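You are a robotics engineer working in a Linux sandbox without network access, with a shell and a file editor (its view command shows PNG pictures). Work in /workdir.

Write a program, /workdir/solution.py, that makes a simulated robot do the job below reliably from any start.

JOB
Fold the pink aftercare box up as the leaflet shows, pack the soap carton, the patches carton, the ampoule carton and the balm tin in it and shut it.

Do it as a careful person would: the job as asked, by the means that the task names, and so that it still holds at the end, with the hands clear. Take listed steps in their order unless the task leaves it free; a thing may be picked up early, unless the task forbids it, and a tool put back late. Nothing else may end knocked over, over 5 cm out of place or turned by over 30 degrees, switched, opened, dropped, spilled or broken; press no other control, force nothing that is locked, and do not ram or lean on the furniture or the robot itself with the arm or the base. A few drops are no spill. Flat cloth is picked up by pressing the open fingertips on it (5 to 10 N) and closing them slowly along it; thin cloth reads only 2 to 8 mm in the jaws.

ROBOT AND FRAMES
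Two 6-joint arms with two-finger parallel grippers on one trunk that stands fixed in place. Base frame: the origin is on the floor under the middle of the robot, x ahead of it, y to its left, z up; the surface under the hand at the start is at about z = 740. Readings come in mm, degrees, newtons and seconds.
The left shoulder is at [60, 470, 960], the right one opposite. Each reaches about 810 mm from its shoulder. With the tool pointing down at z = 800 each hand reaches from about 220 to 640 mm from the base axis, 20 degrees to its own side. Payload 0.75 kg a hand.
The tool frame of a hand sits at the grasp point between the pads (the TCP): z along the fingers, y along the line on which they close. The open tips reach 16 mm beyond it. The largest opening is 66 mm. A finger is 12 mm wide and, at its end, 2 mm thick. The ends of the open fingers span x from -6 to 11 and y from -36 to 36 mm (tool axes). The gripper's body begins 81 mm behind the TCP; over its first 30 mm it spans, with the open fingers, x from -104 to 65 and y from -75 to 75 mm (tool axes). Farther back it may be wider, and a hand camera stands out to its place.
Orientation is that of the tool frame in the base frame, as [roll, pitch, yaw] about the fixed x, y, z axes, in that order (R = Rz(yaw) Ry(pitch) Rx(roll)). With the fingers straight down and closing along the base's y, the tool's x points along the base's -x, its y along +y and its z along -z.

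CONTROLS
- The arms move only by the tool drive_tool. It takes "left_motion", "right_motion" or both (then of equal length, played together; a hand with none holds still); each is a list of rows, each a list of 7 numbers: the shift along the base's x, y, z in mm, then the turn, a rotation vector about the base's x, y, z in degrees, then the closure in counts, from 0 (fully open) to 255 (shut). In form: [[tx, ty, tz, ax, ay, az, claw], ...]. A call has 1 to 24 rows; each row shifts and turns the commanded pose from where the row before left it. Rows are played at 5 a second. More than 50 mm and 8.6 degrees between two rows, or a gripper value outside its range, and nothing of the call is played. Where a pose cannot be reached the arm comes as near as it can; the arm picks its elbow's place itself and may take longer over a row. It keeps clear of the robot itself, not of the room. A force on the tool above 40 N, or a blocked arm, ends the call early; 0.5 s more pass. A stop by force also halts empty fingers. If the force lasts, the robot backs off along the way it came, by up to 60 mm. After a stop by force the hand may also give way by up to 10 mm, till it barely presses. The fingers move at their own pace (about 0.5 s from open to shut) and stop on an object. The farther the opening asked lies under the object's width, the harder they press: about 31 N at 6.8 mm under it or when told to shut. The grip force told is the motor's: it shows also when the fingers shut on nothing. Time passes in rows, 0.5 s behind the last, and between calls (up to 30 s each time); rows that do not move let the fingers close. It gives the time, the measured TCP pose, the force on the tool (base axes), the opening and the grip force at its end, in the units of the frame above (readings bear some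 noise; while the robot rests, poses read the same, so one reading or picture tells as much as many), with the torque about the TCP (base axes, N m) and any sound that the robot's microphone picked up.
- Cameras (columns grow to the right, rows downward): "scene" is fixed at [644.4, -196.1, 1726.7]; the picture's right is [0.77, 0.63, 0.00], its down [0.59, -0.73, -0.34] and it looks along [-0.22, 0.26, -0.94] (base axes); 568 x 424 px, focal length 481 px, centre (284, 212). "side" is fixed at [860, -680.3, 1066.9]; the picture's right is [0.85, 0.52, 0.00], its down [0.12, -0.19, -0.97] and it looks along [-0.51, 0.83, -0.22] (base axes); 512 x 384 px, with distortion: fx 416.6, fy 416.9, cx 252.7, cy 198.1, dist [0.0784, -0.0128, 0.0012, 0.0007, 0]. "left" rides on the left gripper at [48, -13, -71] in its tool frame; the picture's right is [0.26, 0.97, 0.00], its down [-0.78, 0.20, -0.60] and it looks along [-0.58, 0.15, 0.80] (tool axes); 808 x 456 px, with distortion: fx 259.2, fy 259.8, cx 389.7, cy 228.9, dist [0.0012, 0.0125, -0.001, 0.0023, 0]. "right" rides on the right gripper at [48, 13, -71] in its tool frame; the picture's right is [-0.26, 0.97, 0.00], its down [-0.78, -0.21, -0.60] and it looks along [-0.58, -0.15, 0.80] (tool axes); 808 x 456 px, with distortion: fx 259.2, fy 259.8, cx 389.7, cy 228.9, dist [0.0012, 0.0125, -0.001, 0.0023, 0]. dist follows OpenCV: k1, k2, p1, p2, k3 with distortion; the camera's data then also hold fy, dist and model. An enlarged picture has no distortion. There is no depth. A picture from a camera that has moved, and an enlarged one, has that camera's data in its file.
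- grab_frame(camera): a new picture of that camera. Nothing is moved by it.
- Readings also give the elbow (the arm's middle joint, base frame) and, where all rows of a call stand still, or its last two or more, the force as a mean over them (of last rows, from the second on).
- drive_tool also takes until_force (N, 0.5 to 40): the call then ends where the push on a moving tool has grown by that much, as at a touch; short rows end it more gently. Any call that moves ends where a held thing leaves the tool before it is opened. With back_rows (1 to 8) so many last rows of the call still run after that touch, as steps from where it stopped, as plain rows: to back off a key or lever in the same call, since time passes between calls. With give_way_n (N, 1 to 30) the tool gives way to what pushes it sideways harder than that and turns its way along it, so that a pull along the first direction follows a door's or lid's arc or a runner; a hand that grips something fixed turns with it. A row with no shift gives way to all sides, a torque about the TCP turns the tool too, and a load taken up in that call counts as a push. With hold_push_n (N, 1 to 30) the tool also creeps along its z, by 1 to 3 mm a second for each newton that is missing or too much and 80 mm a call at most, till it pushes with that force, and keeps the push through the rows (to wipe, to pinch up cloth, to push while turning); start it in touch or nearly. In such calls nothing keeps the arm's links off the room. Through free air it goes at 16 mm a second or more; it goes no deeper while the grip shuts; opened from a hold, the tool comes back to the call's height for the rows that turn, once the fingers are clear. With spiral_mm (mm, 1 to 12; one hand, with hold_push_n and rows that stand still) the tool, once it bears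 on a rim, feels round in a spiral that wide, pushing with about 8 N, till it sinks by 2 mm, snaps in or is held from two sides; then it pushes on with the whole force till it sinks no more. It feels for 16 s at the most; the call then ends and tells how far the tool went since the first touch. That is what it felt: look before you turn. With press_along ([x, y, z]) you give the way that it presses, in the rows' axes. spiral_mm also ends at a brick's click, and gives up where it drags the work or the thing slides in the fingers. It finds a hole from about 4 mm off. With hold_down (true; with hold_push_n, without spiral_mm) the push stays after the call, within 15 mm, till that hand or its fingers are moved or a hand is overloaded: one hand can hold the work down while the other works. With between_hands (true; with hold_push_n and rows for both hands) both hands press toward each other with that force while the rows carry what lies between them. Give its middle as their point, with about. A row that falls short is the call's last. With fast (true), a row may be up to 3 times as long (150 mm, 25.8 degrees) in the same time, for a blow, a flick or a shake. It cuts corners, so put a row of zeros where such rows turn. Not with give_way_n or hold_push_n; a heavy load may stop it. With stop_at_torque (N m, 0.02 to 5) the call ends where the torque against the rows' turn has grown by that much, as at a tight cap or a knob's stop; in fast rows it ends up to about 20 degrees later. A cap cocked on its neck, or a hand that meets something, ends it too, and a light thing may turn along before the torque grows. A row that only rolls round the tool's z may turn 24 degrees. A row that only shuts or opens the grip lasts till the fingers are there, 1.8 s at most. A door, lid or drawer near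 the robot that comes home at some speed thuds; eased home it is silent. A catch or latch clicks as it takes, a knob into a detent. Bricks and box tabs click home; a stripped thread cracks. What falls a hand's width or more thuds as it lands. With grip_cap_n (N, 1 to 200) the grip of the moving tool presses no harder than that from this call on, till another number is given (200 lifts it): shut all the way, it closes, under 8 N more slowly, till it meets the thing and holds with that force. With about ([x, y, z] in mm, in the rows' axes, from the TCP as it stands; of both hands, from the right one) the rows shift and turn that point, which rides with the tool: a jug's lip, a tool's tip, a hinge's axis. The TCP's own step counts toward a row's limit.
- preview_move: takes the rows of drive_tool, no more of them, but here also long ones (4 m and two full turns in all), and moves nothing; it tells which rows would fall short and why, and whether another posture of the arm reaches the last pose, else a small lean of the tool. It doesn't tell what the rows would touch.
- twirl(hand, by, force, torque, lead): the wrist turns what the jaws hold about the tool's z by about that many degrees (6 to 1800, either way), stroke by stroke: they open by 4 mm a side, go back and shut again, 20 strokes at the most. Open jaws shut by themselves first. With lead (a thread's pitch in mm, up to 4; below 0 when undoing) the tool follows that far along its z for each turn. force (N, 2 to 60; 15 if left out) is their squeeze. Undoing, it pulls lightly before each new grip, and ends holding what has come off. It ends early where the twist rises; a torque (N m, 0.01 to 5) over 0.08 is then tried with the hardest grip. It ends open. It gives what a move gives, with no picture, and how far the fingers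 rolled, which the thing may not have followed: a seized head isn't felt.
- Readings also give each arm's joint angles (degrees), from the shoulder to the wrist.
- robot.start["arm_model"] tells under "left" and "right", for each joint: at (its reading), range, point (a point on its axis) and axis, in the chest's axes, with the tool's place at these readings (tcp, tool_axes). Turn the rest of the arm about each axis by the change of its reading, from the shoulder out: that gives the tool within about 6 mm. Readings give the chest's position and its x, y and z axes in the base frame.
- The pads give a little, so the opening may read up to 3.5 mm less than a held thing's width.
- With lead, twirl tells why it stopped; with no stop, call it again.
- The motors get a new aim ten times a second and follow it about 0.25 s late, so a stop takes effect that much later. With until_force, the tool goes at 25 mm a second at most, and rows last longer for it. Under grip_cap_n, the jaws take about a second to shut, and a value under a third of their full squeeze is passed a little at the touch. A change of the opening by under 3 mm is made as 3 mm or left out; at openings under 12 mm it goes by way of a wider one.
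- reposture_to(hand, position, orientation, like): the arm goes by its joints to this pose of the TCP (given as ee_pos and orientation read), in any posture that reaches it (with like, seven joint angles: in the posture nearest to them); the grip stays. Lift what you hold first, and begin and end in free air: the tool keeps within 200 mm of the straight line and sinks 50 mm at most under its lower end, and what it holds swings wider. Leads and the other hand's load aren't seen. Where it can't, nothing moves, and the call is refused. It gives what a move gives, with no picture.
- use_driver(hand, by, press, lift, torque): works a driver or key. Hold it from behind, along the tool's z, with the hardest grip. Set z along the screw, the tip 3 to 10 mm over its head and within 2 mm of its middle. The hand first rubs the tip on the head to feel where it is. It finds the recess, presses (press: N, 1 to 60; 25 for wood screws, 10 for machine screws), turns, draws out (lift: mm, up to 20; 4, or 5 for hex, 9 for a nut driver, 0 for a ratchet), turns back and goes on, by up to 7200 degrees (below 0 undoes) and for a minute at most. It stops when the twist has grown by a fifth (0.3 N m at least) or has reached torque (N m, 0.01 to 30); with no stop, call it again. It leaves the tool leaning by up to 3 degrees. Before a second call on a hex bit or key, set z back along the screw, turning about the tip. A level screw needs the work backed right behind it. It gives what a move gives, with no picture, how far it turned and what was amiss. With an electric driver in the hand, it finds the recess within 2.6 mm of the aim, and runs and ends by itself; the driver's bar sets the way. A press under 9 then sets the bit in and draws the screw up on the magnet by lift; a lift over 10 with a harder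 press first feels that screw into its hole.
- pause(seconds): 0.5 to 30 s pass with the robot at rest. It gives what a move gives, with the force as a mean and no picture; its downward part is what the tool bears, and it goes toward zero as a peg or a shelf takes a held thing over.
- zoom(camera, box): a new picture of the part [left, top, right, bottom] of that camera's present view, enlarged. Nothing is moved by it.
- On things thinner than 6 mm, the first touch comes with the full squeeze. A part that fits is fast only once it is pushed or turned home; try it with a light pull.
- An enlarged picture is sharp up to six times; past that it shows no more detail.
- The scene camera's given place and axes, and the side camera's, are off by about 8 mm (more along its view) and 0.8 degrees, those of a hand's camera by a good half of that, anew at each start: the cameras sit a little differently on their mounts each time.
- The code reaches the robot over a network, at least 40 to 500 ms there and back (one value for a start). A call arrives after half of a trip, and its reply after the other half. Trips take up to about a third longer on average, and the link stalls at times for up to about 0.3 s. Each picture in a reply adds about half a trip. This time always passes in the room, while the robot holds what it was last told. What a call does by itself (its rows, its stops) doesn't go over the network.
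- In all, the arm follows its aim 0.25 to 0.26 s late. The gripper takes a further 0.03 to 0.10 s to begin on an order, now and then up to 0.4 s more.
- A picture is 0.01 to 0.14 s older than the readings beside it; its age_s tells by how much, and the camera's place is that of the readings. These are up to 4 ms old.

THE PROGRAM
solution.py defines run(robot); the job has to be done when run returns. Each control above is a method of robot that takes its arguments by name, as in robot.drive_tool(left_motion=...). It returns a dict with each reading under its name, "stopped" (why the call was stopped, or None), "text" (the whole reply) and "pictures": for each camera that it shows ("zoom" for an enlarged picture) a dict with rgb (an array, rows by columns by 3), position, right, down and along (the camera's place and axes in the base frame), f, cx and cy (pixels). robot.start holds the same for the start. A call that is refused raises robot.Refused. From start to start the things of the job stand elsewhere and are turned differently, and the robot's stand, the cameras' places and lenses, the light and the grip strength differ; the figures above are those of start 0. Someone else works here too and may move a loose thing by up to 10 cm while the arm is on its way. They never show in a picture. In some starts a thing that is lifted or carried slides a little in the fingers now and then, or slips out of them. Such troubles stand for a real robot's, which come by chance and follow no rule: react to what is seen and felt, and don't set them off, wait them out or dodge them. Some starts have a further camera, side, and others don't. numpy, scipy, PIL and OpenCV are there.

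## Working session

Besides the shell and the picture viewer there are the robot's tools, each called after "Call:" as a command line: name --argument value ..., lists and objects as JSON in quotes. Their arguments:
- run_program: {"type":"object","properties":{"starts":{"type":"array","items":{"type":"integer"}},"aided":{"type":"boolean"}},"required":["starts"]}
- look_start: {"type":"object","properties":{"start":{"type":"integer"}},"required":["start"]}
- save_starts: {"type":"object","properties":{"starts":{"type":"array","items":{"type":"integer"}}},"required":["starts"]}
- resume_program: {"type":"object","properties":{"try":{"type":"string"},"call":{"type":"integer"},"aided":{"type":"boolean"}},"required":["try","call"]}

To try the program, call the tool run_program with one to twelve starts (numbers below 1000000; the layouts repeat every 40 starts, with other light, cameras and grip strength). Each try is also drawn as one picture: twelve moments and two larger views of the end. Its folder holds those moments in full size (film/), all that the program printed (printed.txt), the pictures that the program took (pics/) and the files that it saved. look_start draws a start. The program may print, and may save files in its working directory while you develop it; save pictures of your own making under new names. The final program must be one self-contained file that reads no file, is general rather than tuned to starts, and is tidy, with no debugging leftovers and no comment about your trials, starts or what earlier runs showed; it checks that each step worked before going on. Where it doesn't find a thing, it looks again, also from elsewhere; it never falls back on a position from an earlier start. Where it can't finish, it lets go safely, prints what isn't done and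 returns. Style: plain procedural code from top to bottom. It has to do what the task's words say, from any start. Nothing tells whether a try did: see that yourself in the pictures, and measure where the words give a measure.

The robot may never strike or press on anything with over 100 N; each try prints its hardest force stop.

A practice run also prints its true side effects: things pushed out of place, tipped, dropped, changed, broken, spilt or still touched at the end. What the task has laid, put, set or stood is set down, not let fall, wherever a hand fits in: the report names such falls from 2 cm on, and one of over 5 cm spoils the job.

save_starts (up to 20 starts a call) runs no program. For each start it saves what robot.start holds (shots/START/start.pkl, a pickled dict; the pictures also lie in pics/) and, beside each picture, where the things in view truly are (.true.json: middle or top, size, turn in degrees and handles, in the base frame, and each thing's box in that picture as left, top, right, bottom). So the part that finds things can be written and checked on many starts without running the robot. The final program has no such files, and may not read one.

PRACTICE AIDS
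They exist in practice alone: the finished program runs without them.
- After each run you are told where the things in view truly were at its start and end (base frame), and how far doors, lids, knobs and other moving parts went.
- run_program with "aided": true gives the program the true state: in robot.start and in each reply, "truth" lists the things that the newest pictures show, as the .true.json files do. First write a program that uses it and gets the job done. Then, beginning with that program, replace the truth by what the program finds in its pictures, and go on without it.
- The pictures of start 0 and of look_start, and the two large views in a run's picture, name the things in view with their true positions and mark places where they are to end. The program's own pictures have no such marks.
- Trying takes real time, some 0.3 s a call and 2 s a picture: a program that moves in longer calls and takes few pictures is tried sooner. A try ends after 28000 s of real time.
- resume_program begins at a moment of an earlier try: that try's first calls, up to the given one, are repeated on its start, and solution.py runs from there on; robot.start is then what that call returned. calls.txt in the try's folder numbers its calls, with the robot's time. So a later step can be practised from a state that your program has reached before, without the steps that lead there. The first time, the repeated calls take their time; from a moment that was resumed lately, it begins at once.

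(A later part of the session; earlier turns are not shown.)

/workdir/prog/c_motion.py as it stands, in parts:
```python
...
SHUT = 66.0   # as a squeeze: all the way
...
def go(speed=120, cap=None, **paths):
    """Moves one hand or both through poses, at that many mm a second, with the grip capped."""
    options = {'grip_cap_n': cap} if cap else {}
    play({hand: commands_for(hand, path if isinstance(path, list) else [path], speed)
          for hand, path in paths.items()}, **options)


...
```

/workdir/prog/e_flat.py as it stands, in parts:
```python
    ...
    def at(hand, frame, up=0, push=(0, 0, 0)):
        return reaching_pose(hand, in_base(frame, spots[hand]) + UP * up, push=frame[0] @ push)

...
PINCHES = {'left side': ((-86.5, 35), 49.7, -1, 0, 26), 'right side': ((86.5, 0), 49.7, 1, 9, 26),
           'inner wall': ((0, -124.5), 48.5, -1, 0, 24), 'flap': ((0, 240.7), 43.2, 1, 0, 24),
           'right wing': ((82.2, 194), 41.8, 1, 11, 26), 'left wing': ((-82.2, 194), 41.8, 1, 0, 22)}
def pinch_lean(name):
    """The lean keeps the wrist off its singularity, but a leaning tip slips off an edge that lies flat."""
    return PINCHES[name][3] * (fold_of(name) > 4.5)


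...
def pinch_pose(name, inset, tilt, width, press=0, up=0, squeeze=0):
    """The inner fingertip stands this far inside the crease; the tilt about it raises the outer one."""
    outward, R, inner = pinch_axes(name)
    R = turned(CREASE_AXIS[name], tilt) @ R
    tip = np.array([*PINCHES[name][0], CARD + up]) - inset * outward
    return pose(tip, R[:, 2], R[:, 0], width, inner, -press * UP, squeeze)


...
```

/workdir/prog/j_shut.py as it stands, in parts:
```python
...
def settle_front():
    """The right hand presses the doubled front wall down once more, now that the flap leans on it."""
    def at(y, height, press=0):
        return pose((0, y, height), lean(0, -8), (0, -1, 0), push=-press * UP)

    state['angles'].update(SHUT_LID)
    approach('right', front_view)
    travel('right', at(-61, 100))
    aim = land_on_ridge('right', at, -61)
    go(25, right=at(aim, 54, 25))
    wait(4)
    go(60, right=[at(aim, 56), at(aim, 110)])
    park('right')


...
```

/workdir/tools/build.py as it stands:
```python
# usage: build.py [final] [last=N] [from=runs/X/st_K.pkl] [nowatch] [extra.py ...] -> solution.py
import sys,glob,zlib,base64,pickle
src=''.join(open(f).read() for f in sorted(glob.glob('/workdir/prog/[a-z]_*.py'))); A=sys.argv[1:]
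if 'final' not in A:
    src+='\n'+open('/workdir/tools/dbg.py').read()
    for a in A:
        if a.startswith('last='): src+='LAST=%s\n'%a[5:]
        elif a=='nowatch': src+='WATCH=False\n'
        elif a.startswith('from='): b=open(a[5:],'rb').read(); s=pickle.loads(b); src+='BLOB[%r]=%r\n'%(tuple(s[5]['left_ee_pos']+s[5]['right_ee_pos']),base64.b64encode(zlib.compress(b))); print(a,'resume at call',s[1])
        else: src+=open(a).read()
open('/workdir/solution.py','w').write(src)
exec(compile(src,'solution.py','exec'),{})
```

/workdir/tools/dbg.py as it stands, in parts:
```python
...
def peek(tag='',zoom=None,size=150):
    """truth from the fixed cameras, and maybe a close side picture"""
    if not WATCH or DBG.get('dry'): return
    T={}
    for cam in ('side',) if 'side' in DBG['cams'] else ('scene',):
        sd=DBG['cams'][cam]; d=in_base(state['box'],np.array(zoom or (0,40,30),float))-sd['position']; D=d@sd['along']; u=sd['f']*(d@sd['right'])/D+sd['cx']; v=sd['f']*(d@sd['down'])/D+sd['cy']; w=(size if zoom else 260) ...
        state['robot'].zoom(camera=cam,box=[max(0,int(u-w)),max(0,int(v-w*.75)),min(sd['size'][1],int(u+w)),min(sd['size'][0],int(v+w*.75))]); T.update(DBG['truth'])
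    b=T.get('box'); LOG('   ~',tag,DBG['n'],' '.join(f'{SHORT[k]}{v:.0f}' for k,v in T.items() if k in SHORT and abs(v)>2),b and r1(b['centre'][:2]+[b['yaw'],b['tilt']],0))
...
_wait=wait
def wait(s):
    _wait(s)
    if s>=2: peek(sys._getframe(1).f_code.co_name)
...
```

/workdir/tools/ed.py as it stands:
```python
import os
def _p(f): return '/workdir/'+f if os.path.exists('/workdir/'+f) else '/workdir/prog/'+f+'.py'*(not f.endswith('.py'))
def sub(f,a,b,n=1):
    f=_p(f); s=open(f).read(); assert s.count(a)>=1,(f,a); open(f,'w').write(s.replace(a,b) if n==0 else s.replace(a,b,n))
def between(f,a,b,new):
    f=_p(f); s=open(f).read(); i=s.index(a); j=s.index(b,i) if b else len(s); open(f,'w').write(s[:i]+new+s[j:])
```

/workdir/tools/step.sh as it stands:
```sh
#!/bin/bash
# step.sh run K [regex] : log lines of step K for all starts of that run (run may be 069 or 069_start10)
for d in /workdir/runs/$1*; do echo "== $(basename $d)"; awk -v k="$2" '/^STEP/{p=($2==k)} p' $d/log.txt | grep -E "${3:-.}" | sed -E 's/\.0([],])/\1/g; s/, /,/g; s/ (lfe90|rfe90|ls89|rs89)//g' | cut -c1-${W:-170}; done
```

```bash
cd /workdir && cat tools/dbg.py; tools/step.sh 098_start116 15 | cut -c1-200
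```

```text
# ---- dev harness
import pickle,sys,base64,zlib
DBG=dict(n=0,truth=[],looks=[]); FIRST,LAST,BLOB=0,99,{}; WATCH=True
SHORT={n:''.join(w[0] for w in n.split()) for n in NAMES[1:]}; SHORT.update(lid='lid',flap='fl')
def LOG(*a): print(*a,file=open('log.txt','a'))
def r1(v,k=1): return str(np.round(np.asarray(v,float),k).tolist()).replace(' ','').replace('.0,',',').replace('.0]',']')
def truth_of(T):
    out={}
    for t in T or []:
        n=t['name'].replace('pink aftercare box ','').replace('lid wing','wing').replace('lid flap','flap')
        if 'now' in t and n in SHORT: out[n]=t['now']
        elif t['name']=='pink aftercare box': out['box']=t
        elif t['name'].endswith(('carton','tin','board')): out[t['name'].split()[0]]=t
    return out
class Spy:
    def __init__(s,r): s.r=r; s.start=r.start; s.Refused=r.Refused
    def __getattr__(s,k):
        def f(**kw):
            DBG['n']+=1
            try: z=getattr(s.r,k)(**kw)
            except s.Refused as e: LOG('  REFUSED',DBG['n'],str(e)[:150]); raise
            if z.get('pictures'):
                DBG['truth']=truth_of(z.get('truth')); DBG['pic']=DBG['n']
                if 'heard' in z.get('text',''): LOG('  HEARD in picture',DBG['n'])
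            else:
                o=[l[:130] for l in z.get('text','').split('\n') if l and not l.startswith(('clock','left_','right_','chest','truth','left joints','right joints')) and 'left the tool' not in l]
                o=[l for l in o if not l.startswith('stops so far')]
                if o: LOG('  TEXT',DBG['n'],o[:2])
                if 'box' in state and 'aim' in arms.get('right',{}):
                    state['readings']=z; f=sys._getframe(1)
                    while f.f_code.co_name in('go','play','wait','set_command','resync','go'): f=f.f_back
                    hs=[h for h in HANDS if h+'_motion' in kw] or HANDS
                    _print(DBG['n'],f.f_code.co_name,'STOP'*bool(z['stopped']),*[f"{h[0]} {r1(tip_now(h))} off {r1((chain(arms[h]['model'],true_joints(h))[0]-arms[h]['aim'].p)@state['box'][0])} F {r1(reading(h,'wrist_force')@state['box'][0],0)} w {reading(h,'gripper_width')}/{arms[h]['aim'].width:.0f} g {reading(h,'grip_force')}" for h in hs],file=open('trace.txt','a'))
            return z
        return f
def peek(tag='',zoom=None,size=150):
    """truth from the fixed cameras, and maybe a close side picture"""
    if not WATCH or DBG.get('dry'): return
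    T={}
    for cam in ('side',) if 'side' in DBG['cams'] else ('scene',):
        sd=DBG['cams'][cam]; d=in_base(state['box'],np.array(zoom or (0,40,30),float))-sd['position']; D=d@sd['along']; u=sd['f']*(d@sd['right'])/D+sd['cx']; v=sd['f']*(d@sd['down'])/D+sd['cy']; w=(size if zoom else 260)*sd['f']/D
        state['robot'].zoom(camera=cam,box=[max(0,int(u-w)),max(0,int(v-w*.75)),min(sd['size'][1],int(u+w)),min(sd['size'][0],int(v+w*.75))]); T.update(DBG['truth'])
    b=T.get('box'); LOG('   ~',tag,DBG['n'],' '.join(f'{SHORT[k]}{v:.0f}' for k,v in T.items() if k in SHORT and abs(v)>2),b and r1(b['centre'][:2]+[b['yaw'],b['tilt']],0))
_see_box,_look,_hand_view=see_box,look,hand_view
def see_box(view,doubt,*a):
    fit=DBG['fit']=_see_box(view,doubt,*a); DBG['searches']+=1; return fit
_weigh_in=weigh_in
def weigh_in(hand,fit,still):
    r=_weigh_in(hand,fit,still)
    if r: DBG['fit']=fit
    return r
def look(hand,doubt=(),still=False):
    rec=dict(hand=hand,doubt=doubt,box=state['box'],angles=dict(state['angles']),estimate=state['estimate'].copy(),mount=arms[hand]['mount'],model=arms[hand]['model'],calibrated=state['calibrated'],covariance=state['covariance'].copy(),still=still)
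    DBG['searches']=0; ok=_look(hand,doubt,still); fit=DBG['fit']; T=DBG['truth']; b=T.get('box')
    rec.update(n=DBG['pic'],truth=T,ok=ok,readings={k:v for k,v in state['readings'].items() if k.startswith(hand)}); DBG['looks'].append(rec); pickle.dump(DBG['looks'],open('looks.pkl','wb'))
    f=sys._getframe(1)
    while f.f_code.co_name in('approach','<genexpr>','<lambda>','wrapped','look_at_panel','look_at_front','look_at_lid'): f=f.f_back
    A=fit['angles']; show=[k for k in A if any(k in g for g in doubt) or abs(A[k]-T.get(k,A[k]))>5]
    if rec['calibrated'] or not ok: LOG(' look',DBG['pic'],f.f_code.co_name,hand[0],'' if ok else 'FAILED',['','','direct','wide'][DBG['searches']],f"{fit['found']}/{fit['share']:.2f}/{fit['sure']:.1f}",r1([*state['box'][1][:2],yaw_of(state['box'][0])],0),
        'err',b and r1([*(state['box'][1][:2]-b['centre'][:2]),yaw_of(state['box'][0])-b['yaw']],0),'nudge',r1(abs(state['estimate'][NUDGES[hand]]).max()),' '.join(f"{SHORT[k]}={A[k]:.0f}({T.get(k,np.nan):.0f})" for k in show))
    return ok
def logged(name,after=None):
    g=globals()[name]
    def wrapped(*a,**k):
        r=g(*a,**k); LOG('  ',name,DBG['n'],*[r1(x) if isinstance(x,float) else x for x in a if isinstance(x,(str,int,float))],'->',r1(r) if isinstance(r,float) else r if isinstance(r,(bool,int)) else '',after(*a) if after else ''); return r
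    globals()[name]=wrapped
_fit_item,_look_for=fit_item,look_for; DBG['items']=[]
def fit_item(view,name,near,span):
    r=_fit_item(view,name,near,span)
    if span>6: DBG['ifit']=r
    return r
def look_for(name,near,span,*o):
    before=dict(state['items']); ok=_look_for(name,near,span,*o); p,m,most,col=DBG['ifit']; T=DBG['truth']; t=T.get(name.split()[0]); f=sys._getframe(1)
    while f.f_code.co_name in('still_there','<genexpr>','wrapped'): f=f.f_back
    DBG['items'].append(dict(tag=f.f_code.co_name+' '+name,name=name,near=near,span=span,items=before,n=DBG['pic'],truth=T,box=state['box'],angles=dict(state['angles']),estimate=state['estimate'].copy(),mount=arms['right']['mount'],model=arms['right']['model'],readings={k:x for k,x in state['readings'].items() if k.startswith('right')})); pickle.dump(DBG['items'],open('items.pkl','wb'))
    LOG(' item',DBG['pic'],f.f_code.co_name,name[:4],'' if ok is not None else 'FAILED',f'{m:.0f}/{most:.0f}/{col:.0f}','in box',r1((p[:3]-UP*ITEMS[name].size[2]/2-state['box'][1])@state['box'][0],0),'err',t and r1([*(p[:3]-t['centre']),(p[5]-t['yaw']+90)%180-90 if name!=TIN else 0],0),t and t['tilt'] or '')
    return ok
for n_ in ('pick_up','shove','rake','move_aside','swing_lid_over','tuck_flap','shut_on_edge','catch_edge','bend_panel','slide_blank','roll_front','press_tabs_home','lift_lid','push_lid_up','land_on_ridge'): logged(n_)
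_wait=wait
def wait(s):
    _wait(s)
    if s>=2: peek(sys._getframe(1).f_code.co_name)
_print=print
def print(*a,**k):
    if 'file' in k: return _print(*a,**k)
    LOG('PRINT',DBG['n'],*a); _print(*a)
def mark(k):
    pickle.dump((k,DBG['n'],DBG['cams'],{a:b for a,b in state.items() if a not in('robot','readings')},{h:{a:(tuple(b) if a=='aim' else b) for a,b in arms[h].items()} for h in HANDS},{a:b for a,b in state['readings'].items() if a!='pictures'}),open(f'st_{k}.pkl','wb'))
def run(robot):
    robot=Spy(robot); first=FIRST
    if BLOB:
        first,DBG['n'],DBG['cams'],s,a,r=pickle.loads(zlib.decompress(base64.b64decode(BLOB[min(BLOB,key=lambda k:np.abs(np.array(k)-np.r_[robot.start['left_ee_pos'],robot.start['right_ee_pos']]).sum())]))); state.update({'guesses':(),**s},robot=robot,readings=r); arms.update(a)
        for h in HANDS: arms[h]['aim']=Pose(*arms[h]['aim']); arms[h].setdefault('last',(*arms[h]['sent'],0)); arms[h]['adrift']=True
    else:
        DBG['cams']={c:{**{k:v for k,v in p.items() if k!='rgb'},'size':p['rgb'].shape} for c,p in robot.start['pictures'].items()}; start_up(robot)
    for k,(name,step) in list(enumerate(STEPS))[first:LAST+1]:
        LOG('STEP',k,name,'call',DBG['n'],'t',round(state['readings']['clock'])); mark(k)
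        if not attempt(name,step): LOG('GAVE UP'); return
        if k==0: LOG('  offsets',r1(state['estimate'][:12]))
    LOG('END call',DBG['n'],'t',round(state['readings']['clock'])); mark(k+1); peek('end')
== 098_start116
STEP 15 shut the lid call 799 t 1658
 look 804 hold_front r   91/0.98/1.3 [316,26,-46] err [4,1,0] nudge 0.0 
 look 815 shut_lid r  direct 238/0.85/0.7 [345,56,-42] err [4,2,0] nudge 0.2 fl=51(46)
 look 819 shut_lid l   198/0.95/0.9 [345,55,-42] err [4,1,-0] nudge 0.2 bw=36(38) lid=1(-0) fl=48(46)
   ~ swing_lid_over 828 wt79 fw90 iw100 bw90 lid58 fl47 rbe90 lbe90 [342,57,-41,0]
 look 832 swing_lid_over r   143/0.96/0.7 [346,57,-41] err [4,0,-0] nudge 0.1 rbe=85(90) bw=91(90) lid=59(58) fl=46(46)
   swing_lid_over 832 ->  
   ~ tuck_flap 846 wt79 bw90 iw100 fl88 fw90 lid93 lbe91 rbe91 [336,51,-41,0]
   tuck_flap 848 ->  
 look 852 shut_lid l   91/0.95/2.1 [341,49,-42] err [5,-2,-1] nudge 0.0 bw=81(88) lid=98(93) fl=85(86)
 look 856 settle_front r   154/0.97/0.7 [340,53,-42] err [4,2,-1] nudge 0.4 
   land_on_ridge 859 right -61 -> -60 
   ~ settle_front 862 wt82 fl86 iw99 fw90 lid92 lw91 ls90 rw90 [336,51,-41,0]
 look 867 shut_lid l   93/0.98/2.2 [340,49,-42] err [5,-1,-1] nudge 0.1 bw=83(88) lid=96(92) fl=85(87)
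END call 868 t 1796
   ~ end 869 lbe89 lw91 ls90 bw88 lid92 rbe89 wt81 fl87 [335,50,-41,0]
```

```bash
cd /workdir && cat > /tmp/e.py <<'EOF'
exec(open('/workdir/tools/ed.py').read())
sub('j_shut',"""    go(25, right=at(aim, 54, 25))
    wait(4)
""","""    go(25, right=at(aim, 54, 25))
    wait(20)
""")
sub('tools/dbg.py',"""    _wait(s)
    if s>=2: peek(sys._getframe(1).f_code.co_name)
""","""    for part in [s] if s<10 else [s/4]*4:
        _wait(part)
        if s>=2: peek(sys._getframe(1).f_code.co_name)
""")
EOF
python /tmp/e.py; python tools/build.py && (time LAYOUT=0 python tools/dry.py 2>&1 | tail -30); sed -n '/^def catch_edge/,/^def stroke_plan/p' prog/e_flat.py
```

```text
fold the front ears in 196 fold_ear<fold_front_ears r plat=6
roll the front wall in 623 lift_front<fold_front r table=12
crease the wings 757 bend_panel<fold_flat<fold_wings l table=12
fold the back wall up 827 push_lid_up<raise_back l table=9
   move_aside balm tin
   rake patches carton
pack the patches carton 950 rake<f<pack r lim1=4
   move_aside balm tin
   rake ampoule carton
pack the ampoule carton 1004 rake<f<pack r lim1=4
pack the balm tin 1024 set_down<put_in_box<pack r plat=10
shut the lid 1088 swing_lid_over<shut_lid l body=1
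calls 1088
def catch_edge(name, inset):
    """Lifts a flat panel by its cut edge, so far that its crease breaks."""
    span, squeeze = PINCHES[name][1] + inset, edge_squeeze(inset)
    beyond = shut_on_edge(name, inset) - span
    # the tip has to stand on the narrow wall top, or else the wrong one of its two creases breaks
    if name == 'inner wall' and beyond > 3.5:
        end_pinch(name, inset, 5)
        inset -= beyond - 1
        shut_on_edge(name, inset)
    path, tilt, rest = [pinch_pose(name, inset, 22, span - 1, PINCHES[name][4], squeeze=squeeze)], 22, 9.0
    if squeeze != SHUT:
        path, tilt, rest = [pinch_pose(name, inset, 30, span - 1, PINCHES[name][4], squeeze=squeeze)], 30, 20.0
    elif pinch_lean(name) == PINCHES[name][3]:
        path, tilt, rest = path + [pinch_pose(name, inset, 48, span - 5, 19, squeeze=squeeze)], 48, 26.0
    go(left=path)
    if reading('left', 'gripper_width') > span - 20:
        wait(4)
    caught = reading('left', 'gripper_width') > span - 20
    if not caught:
        go(left=pinch_pose(name, inset, tilt, path[-1].width, up=5, squeeze=SHUT))
    end_pinch(name, inset, tilt)
    state['angles'].update(creases_for(name, rest if caught else 4.0))


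def stroke_plan(angle, goal, inset, length):
real	0m41.167s
user	0m40.830s
sys	0m0.057s
```

```bash
cd /workdir && cat > /tmp/e.py <<'EOF'
exec(open('/workdir/tools/ed.py').read())
between('e_flat',"    path, tilt, rest = [pinch_pose(name, inset, 22","    go(left=path)","""    tilt, rest = (22, 9.0) if squeeze == SHUT else (30, 20.0)
    path = [pinch_pose(name, inset, tilt, span - 1, PINCHES[name][4], squeeze=squeeze)]
    if squeeze == SHUT and pinch_lean(name) == PINCHES[name][3]:
        tilt, rest = 48, 26.0
        path.append(pinch_pose(name, inset, tilt, span - 5, 19, squeeze=squeeze))
""")
EOF
python /tmp/e.py; python tools/build.py
```

```text
(no output)
```

Call:
run_program --starts '[115,116,120,122,118,119,123,124,125,126,128,129]' --aided true

```text
start 115: the program ran to its end; ended at 1694 s after 874 calls; force stops 0; side effects: none; picture: runs/099_start115/film.png
truly, at the start (base frame, mm): pink aftercare box middle [353.0, 86.0, 741.0], turned -52.0 degrees; soap carton middle [457.0, -83.0, 758.0], turned -50.0 degrees; pink aftercare box inside top [355.0, 87.0, 743.0], turned -52.0 degrees; patches carton middle [605.0, -88.0, 757.0], turned -50.0 degrees; ampoule carton middle [541.0, -12.0, 757.0], turned -50.0 degrees; balm tin middle [521.0, -159.0, 757.0], turned -50.0 degrees; pink aftercare box right front ear middle [350.0, -60.0, 741.0], turned to -0.0 degrees (shut 90.0, open 0.0); pink aftercare box left side middle [284.0, 174.0, 741.0], turned to -0.0 degrees (shut 90.0, open 0.0); pink aftercare box back wall middle [426.0, 143.0, 741.0], turned to -0.0 degrees (shut 90.0, open 0.0); pink aftercare box front wall middle [281.0, 28.0, 741.0], turned to -0.0 degrees (shut 90.0, open 0.0); pink aftercare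 box left back ear middle [356.0, 230.0, 741.0], turned to 0.0 degrees (shut 90.0, open 0.0); pink aftercare box left front ear middle [211.0, 116.0, 741.0], turned to -0.0 degrees (shut 90.0, open 0.0); pink aftercare box wall top middle [258.0, 11.0, 741.0], turned to -0.0 degrees (shut 90.0, open 0.0); aftercare board middle [531.0, -86.0, 744.0], turned -50.0 degrees; pink aftercare box right side middle [423.0, -2.0, 741.0], turned to -0.0 degrees (shut 90.0, open 0.0); pink aftercare box inner wall middle [236.0, -7.0, 741.0], turned to -0.0 degrees (shut 90.0, open 0.0)
truly, at the end (base frame, mm): pink aftercare box middle [339.0, 58.0, 741.0], turned -42.0 degrees; soap carton middle [336.0, 99.0, 753.0], turned -42.0 degrees; pink aftercare box inside top [340.0, 59.0, 743.0], turned -42.0 degrees; patches carton middle [387.0, 54.0, 752.0], turned -41.0 degrees; ampoule carton middle [354.0, 16.0, 752.0], turned -41.0 degrees; balm tin middle [301.0, 64.0, 752.0], turned -41.0 degrees; pink aftercare box left back ear middle [338.0, 144.0, 767.0], turned to 89.4 degrees (shut 90.0, open 0.0); pink aftercare box left lid wing middle [280.0, 116.0, 773.0], turned to 88.5 degrees (shut 90.0, open 0.0); pink aftercare box left side middle [274.0, 116.0, 767.0], turned to 89.6 degrees (shut 90.0, open 0.0); pink aftercare box back wall middle [384.0, 109.0, 767.0], turned to 87.5 degrees (shut 90.0, open 0.0); pink aftercare box lid middle [343.0, 63.0, 792.0], turned to 93.2 degrees (shut 90.0, open 0.0); pink aftercare box right back ear middle [424.0, 67.0, 767.0], turned to 89.4 degrees (shut 90.0, open 0.0); pink aftercare box left front ear middle [254.0, 49.0, 767.0], turned to 89.6 degrees (shut 90.0, open 0.0); pink aftercare box right front ear middle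 [339.0, -27.0, 767.0], turned to 89.6 degrees (shut 90.0, open 0.0); pink aftercare box wall top middle [297.0, 11.0, 792.0], turned to 93.0 degrees (shut 90.0, open 0.0); pink aftercare box lid flap middle [302.0, 17.0, 770.0], turned to 85.4 degrees (shut 90.0, open 0.0)
truly, parts that move: pink aftercare box right front ear turns from 90 (shut) to 0 (open) degrees: -0 at the start, -19 to 134.2 on the way, 89.6 at the end; pink aftercare box left side turns from 90 (shut) to 0 (open) degrees: -0 at the start, -0 to 141.8 on the way, 89.6 at the end; pink aftercare box back wall turns from 90 (shut) to 0 (open) degrees: -0 at the start, -3.4 to 90.5 on the way, 87.5 at the end; pink aftercare box front wall turns from 90 (shut) to 0 (open) degrees: -0 at the start, -0.1 to 90.5 on the way, 89.5 at the end; pink aftercare box left back ear turns from 90 (shut) to 0 (open) degrees: 0 at the start, -14.9 to 146.7 on the way, 89.4 at the end; pink aftercare box left front ear turns from 90 (shut) to 0 (open) degrees: -0 at the start, -14.9 to 135.7 on the way, 89.6 at the end; pink aftercare box wall top turns from 90 (shut) to 0 (open) degrees: -0 at the start, -0.1 to 93.2 on the way, 93 at the end; pink aftercare box right side turns from 90 (shut) to 0 (open) degrees: -0 at the start, -0 to 143 on the way, 89.6 at the end
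Trying again: the balm tin has slipped out of the fingers

start 116: the program ran to its end; ended at 1785 s after 862 calls; force stops 0; side effects: none; picture: runs/099_start116/film.png
truly, at the start (base frame, mm): pink aftercare box middle [361.0, 89.0, 741.0], turned -40.0 degrees; soap carton middle [485.0, -88.0, 758.0], turned -51.0 degrees; pink aftercare box inside top [362.0, 90.0, 743.0], turned -40.0 degrees; patches carton middle [634.0, -95.0, 757.0], turned -51.0 degrees; ampoule carton middle [570.0, -18.0, 757.0], turned -51.0 degrees; balm tin middle [549.0, -165.0, 757.0], turned -51.0 degrees; pink aftercare box front wall middle [302.0, 18.0, 741.0], turned to -0.0 degrees (shut 90.0, open 0.0); pink aftercare box left front ear middle [216.0, 89.0, 741.0], turned to -0.0 degrees (shut 90.0, open 0.0); pink aftercare box wall top middle [283.0, -4.0, 741.0], turned to -0.0 degrees (shut 90.0, open 0.0); pink aftercare box inner wall middle [265.0, -26.0, 741.0], turned to -0.0 degrees (shut 90.0, open 0.0); pink aftercare box left side middle [275.0, 160.0, 741.0], turned to -0.0 degrees (shut 90.0, open 0.0); pink aftercare box right front ear middle [388.0, -54.0, 741.0], turned to -0.0 degrees (shut 90.0, open 0.0); pink aftercare box back wall middle [420.0, 160.0, 741.0], turned to -0.0 degrees (shut 90.0, open 0.0); pink aftercare box left back ear middle [333.0, 231.0, 741.0], turned to 0.0 degrees (shut 90.0, open 0.0); pink aftercare box right side middle [447.0, 17.0, 741.0], turned to -0.0 degrees (shut 90.0, open 0.0); pink aftercare box right back ear middle [506.0, 88.0, 741.0], turned to 0.0 degrees (shut 90.0, open 0.0)
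truly, at the end (base frame, mm): pink aftercare box middle [335.0, 52.0, 741.0], turned -41.0 degrees; soap carton middle [325.0, 97.0, 753.0], turned -41.0 degrees; pink aftercare box inside top [336.0, 53.0, 743.0], turned -41.0 degrees; patches carton middle [384.0, 53.0, 752.0], turned -41.0 degrees; ampoule carton middle [352.0, 15.0, 752.0], turned -40.0 degrees; balm tin middle [294.0, 55.0, 752.0], turned -33.0 degrees; pink aftercare box left back ear middle [332.0, 138.0, 767.0], turned to 89.4 degrees (shut 90.0, open 0.0); pink aftercare box left lid wing middle [276.0, 109.0, 773.0], turned to 90.4 degrees (shut 90.0, open 0.0); pink aftercare box left side middle [269.0, 109.0, 767.0], turned to 89.6 degrees (shut 90.0, open 0.0); pink aftercare box back wall middle [379.0, 103.0, 767.0], turned to 87.5 degrees (shut 90.0, open 0.0); pink aftercare box lid middle [340.0, 57.0, 792.0], turned to 92.9 degrees (shut 90.0, open 0.0); pink aftercare box right back ear middle [420.0, 62.0, 767.0], turned to 89.4 degrees (shut 90.0, open 0.0); pink aftercare box right front ear middle [337.0, -33.0, 767.0], turned to 89.6 degrees (shut 90.0, open 0.0); pink aftercare box left front ear middle [250.0, 41.0, 767.0], turned to 89.6 degrees (shut 90.0, open 0.0); pink aftercare box wall top middle [293.0, 4.0, 792.0], turned to 91.1 degrees (shut 90.0, open 0.0); pink aftercare box lid flap middle [299.0, 10.0, 770.0], turned to 86.8 degrees (shut 90.0, open 0.0)
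truly, parts that move: pink aftercare box front wall turns from 90 (shut) to 0 (open) degrees: -0 at the start, -0.1 to 91.1 on the way, 89.4 at the end; pink aftercare box left front ear turns from 90 (shut) to 0 (open) degrees: -0 at the start, -5.4 to 131.1 on the way, 89.6 at the end; pink aftercare box wall top turns from 90 (shut) to 0 (open) degrees: -0 at the start, -0.2 to 92.2 on the way, 91.1 at the end; pink aftercare box inner wall turns from 90 (shut) to 0 (open) degrees: -0 at the start, -0 to 123 on the way, 88.1 at the end; pink aftercare box left side turns from 90 (shut) to 0 (open) degrees: -0 at the start, -0 to 137.2 on the way, 89.6 at the end; pink aftercare box right front ear turns from 90 (shut) to 0 (open) degrees: -0 at the start, -13.5 to 134.7 on the way, 89.6 at the end; pink aftercare box back wall turns from 90 (shut) to 0 (open) degrees: -0 at the start, -2.3 to 90.5 on the way, 87.5 at the end; pink aftercare box left back ear turns from 90 (shut) to 0 (open) degrees: 0 at the start, -5.3 to 146 on the way, 89.4 at the end

start 120: the program ran to its end; ended at 1829 s after 936 calls; force stops 1, the hardest at 40 N; side effects: none; picture: runs/099_start120/film.png
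truly, at the start (base frame, mm): pink aftercare box middle [360.0, 153.0, 741.0], turned -32.0 degrees; soap carton middle [454.0, -73.0, 758.0], turned -62.0 degrees; pink aftercare box inside top [361.0, 155.0, 743.0], turned -32.0 degrees; patches carton middle [599.0, -109.0, 757.0], turned -62.0 degrees; ampoule carton middle [551.0, -21.0, 757.0], turned -62.0 degrees; balm tin middle [502.0, -161.0, 757.0], turned -62.0 degrees; pink aftercare box back wall middle [409.0, 232.0, 741.0], turned to -0.0 degrees (shut 90.0, open 0.0); pink aftercare box left side middle [265.0, 212.0, 741.0], turned to -0.0 degrees (shut 90.0, open 0.0); pink aftercare box left back ear middle [313.0, 290.0, 741.0], turned to 0.0 degrees (shut 90.0, open 0.0); pink aftercare box front wall middle [312.0, 75.0, 741.0], turned to -0.0 degrees (shut 90.0, open 0.0); pink aftercare box right side middle [456.0, 94.0, 741.0], turned to -0.0 degrees (shut 90.0, open 0.0); pink aftercare box right back ear middle [504.0, 173.0, 741.0], turned to 0.0 degrees (shut 90.0, open 0.0); pink aftercare box lid middle [455.0, 306.0, 741.0], turned to -0.0 degrees (shut 90.0, open 0.0); pink aftercare box wall top middle [297.0, 50.0, 741.0], turned to -0.0 degrees (shut 90.0, open 0.0); pink aftercare box left front ear middle [216.0, 134.0, 741.0], turned to -0.0 degrees (shut 90.0, open 0.0); pink aftercare box left lid wing middle [370.0, 361.0, 741.0], turned to 0.0 degrees (shut 90.0, open 0.0)
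truly, at the end (base frame, mm): pink aftercare box middle [345.0, 52.0, 741.0], turned -42.0 degrees; soap carton middle [338.0, 96.0, 753.0], turned -42.0 degrees; pink aftercare box inside top [346.0, 53.0, 743.0], turned -42.0 degrees; patches carton middle [392.0, 53.0, 752.0], turned -41.0 degrees; ampoule carton middle [358.0, 13.0, 752.0], turned -41.0 degrees; balm tin middle [304.0, 58.0, 752.0], turned -51.0 degrees; pink aftercare box left back ear middle [345.0, 138.0, 767.0], turned to 89.4 degrees (shut 90.0, open 0.0); pink aftercare box left lid wing middle [287.0, 111.0, 773.0], turned to 90.4 degrees (shut 90.0, open 0.0); pink aftercare box left side middle [281.0, 111.0, 767.0], turned to 89.7 degrees (shut 90.0, open 0.0); pink aftercare box back wall middle [390.0, 102.0, 767.0], turned to 87.6 degrees (shut 90.0, open 0.0); pink aftercare box lid middle [349.0, 57.0, 792.0], turned to 93.2 degrees (shut 90.0, open 0.0); pink aftercare box right front ear middle [344.0, -33.0, 767.0], turned to 89.6 degrees (shut 90.0, open 0.0); pink aftercare box right back ear middle [430.0, 60.0, 767.0], turned to 89.4 degrees (shut 90.0, open 0.0); pink aftercare box left front ear middle [259.0, 44.0, 767.0], turned to 89.6 degrees (shut 90.0, open 0.0); pink aftercare box wall top middle [302.0, 5.0, 792.0], turned to 93.7 degrees (shut 90.0, open 0.0); pink aftercare box lid flap middle [307.0, 11.0, 770.0], turned to 85.3 degrees (shut 90.0, open 0.0)
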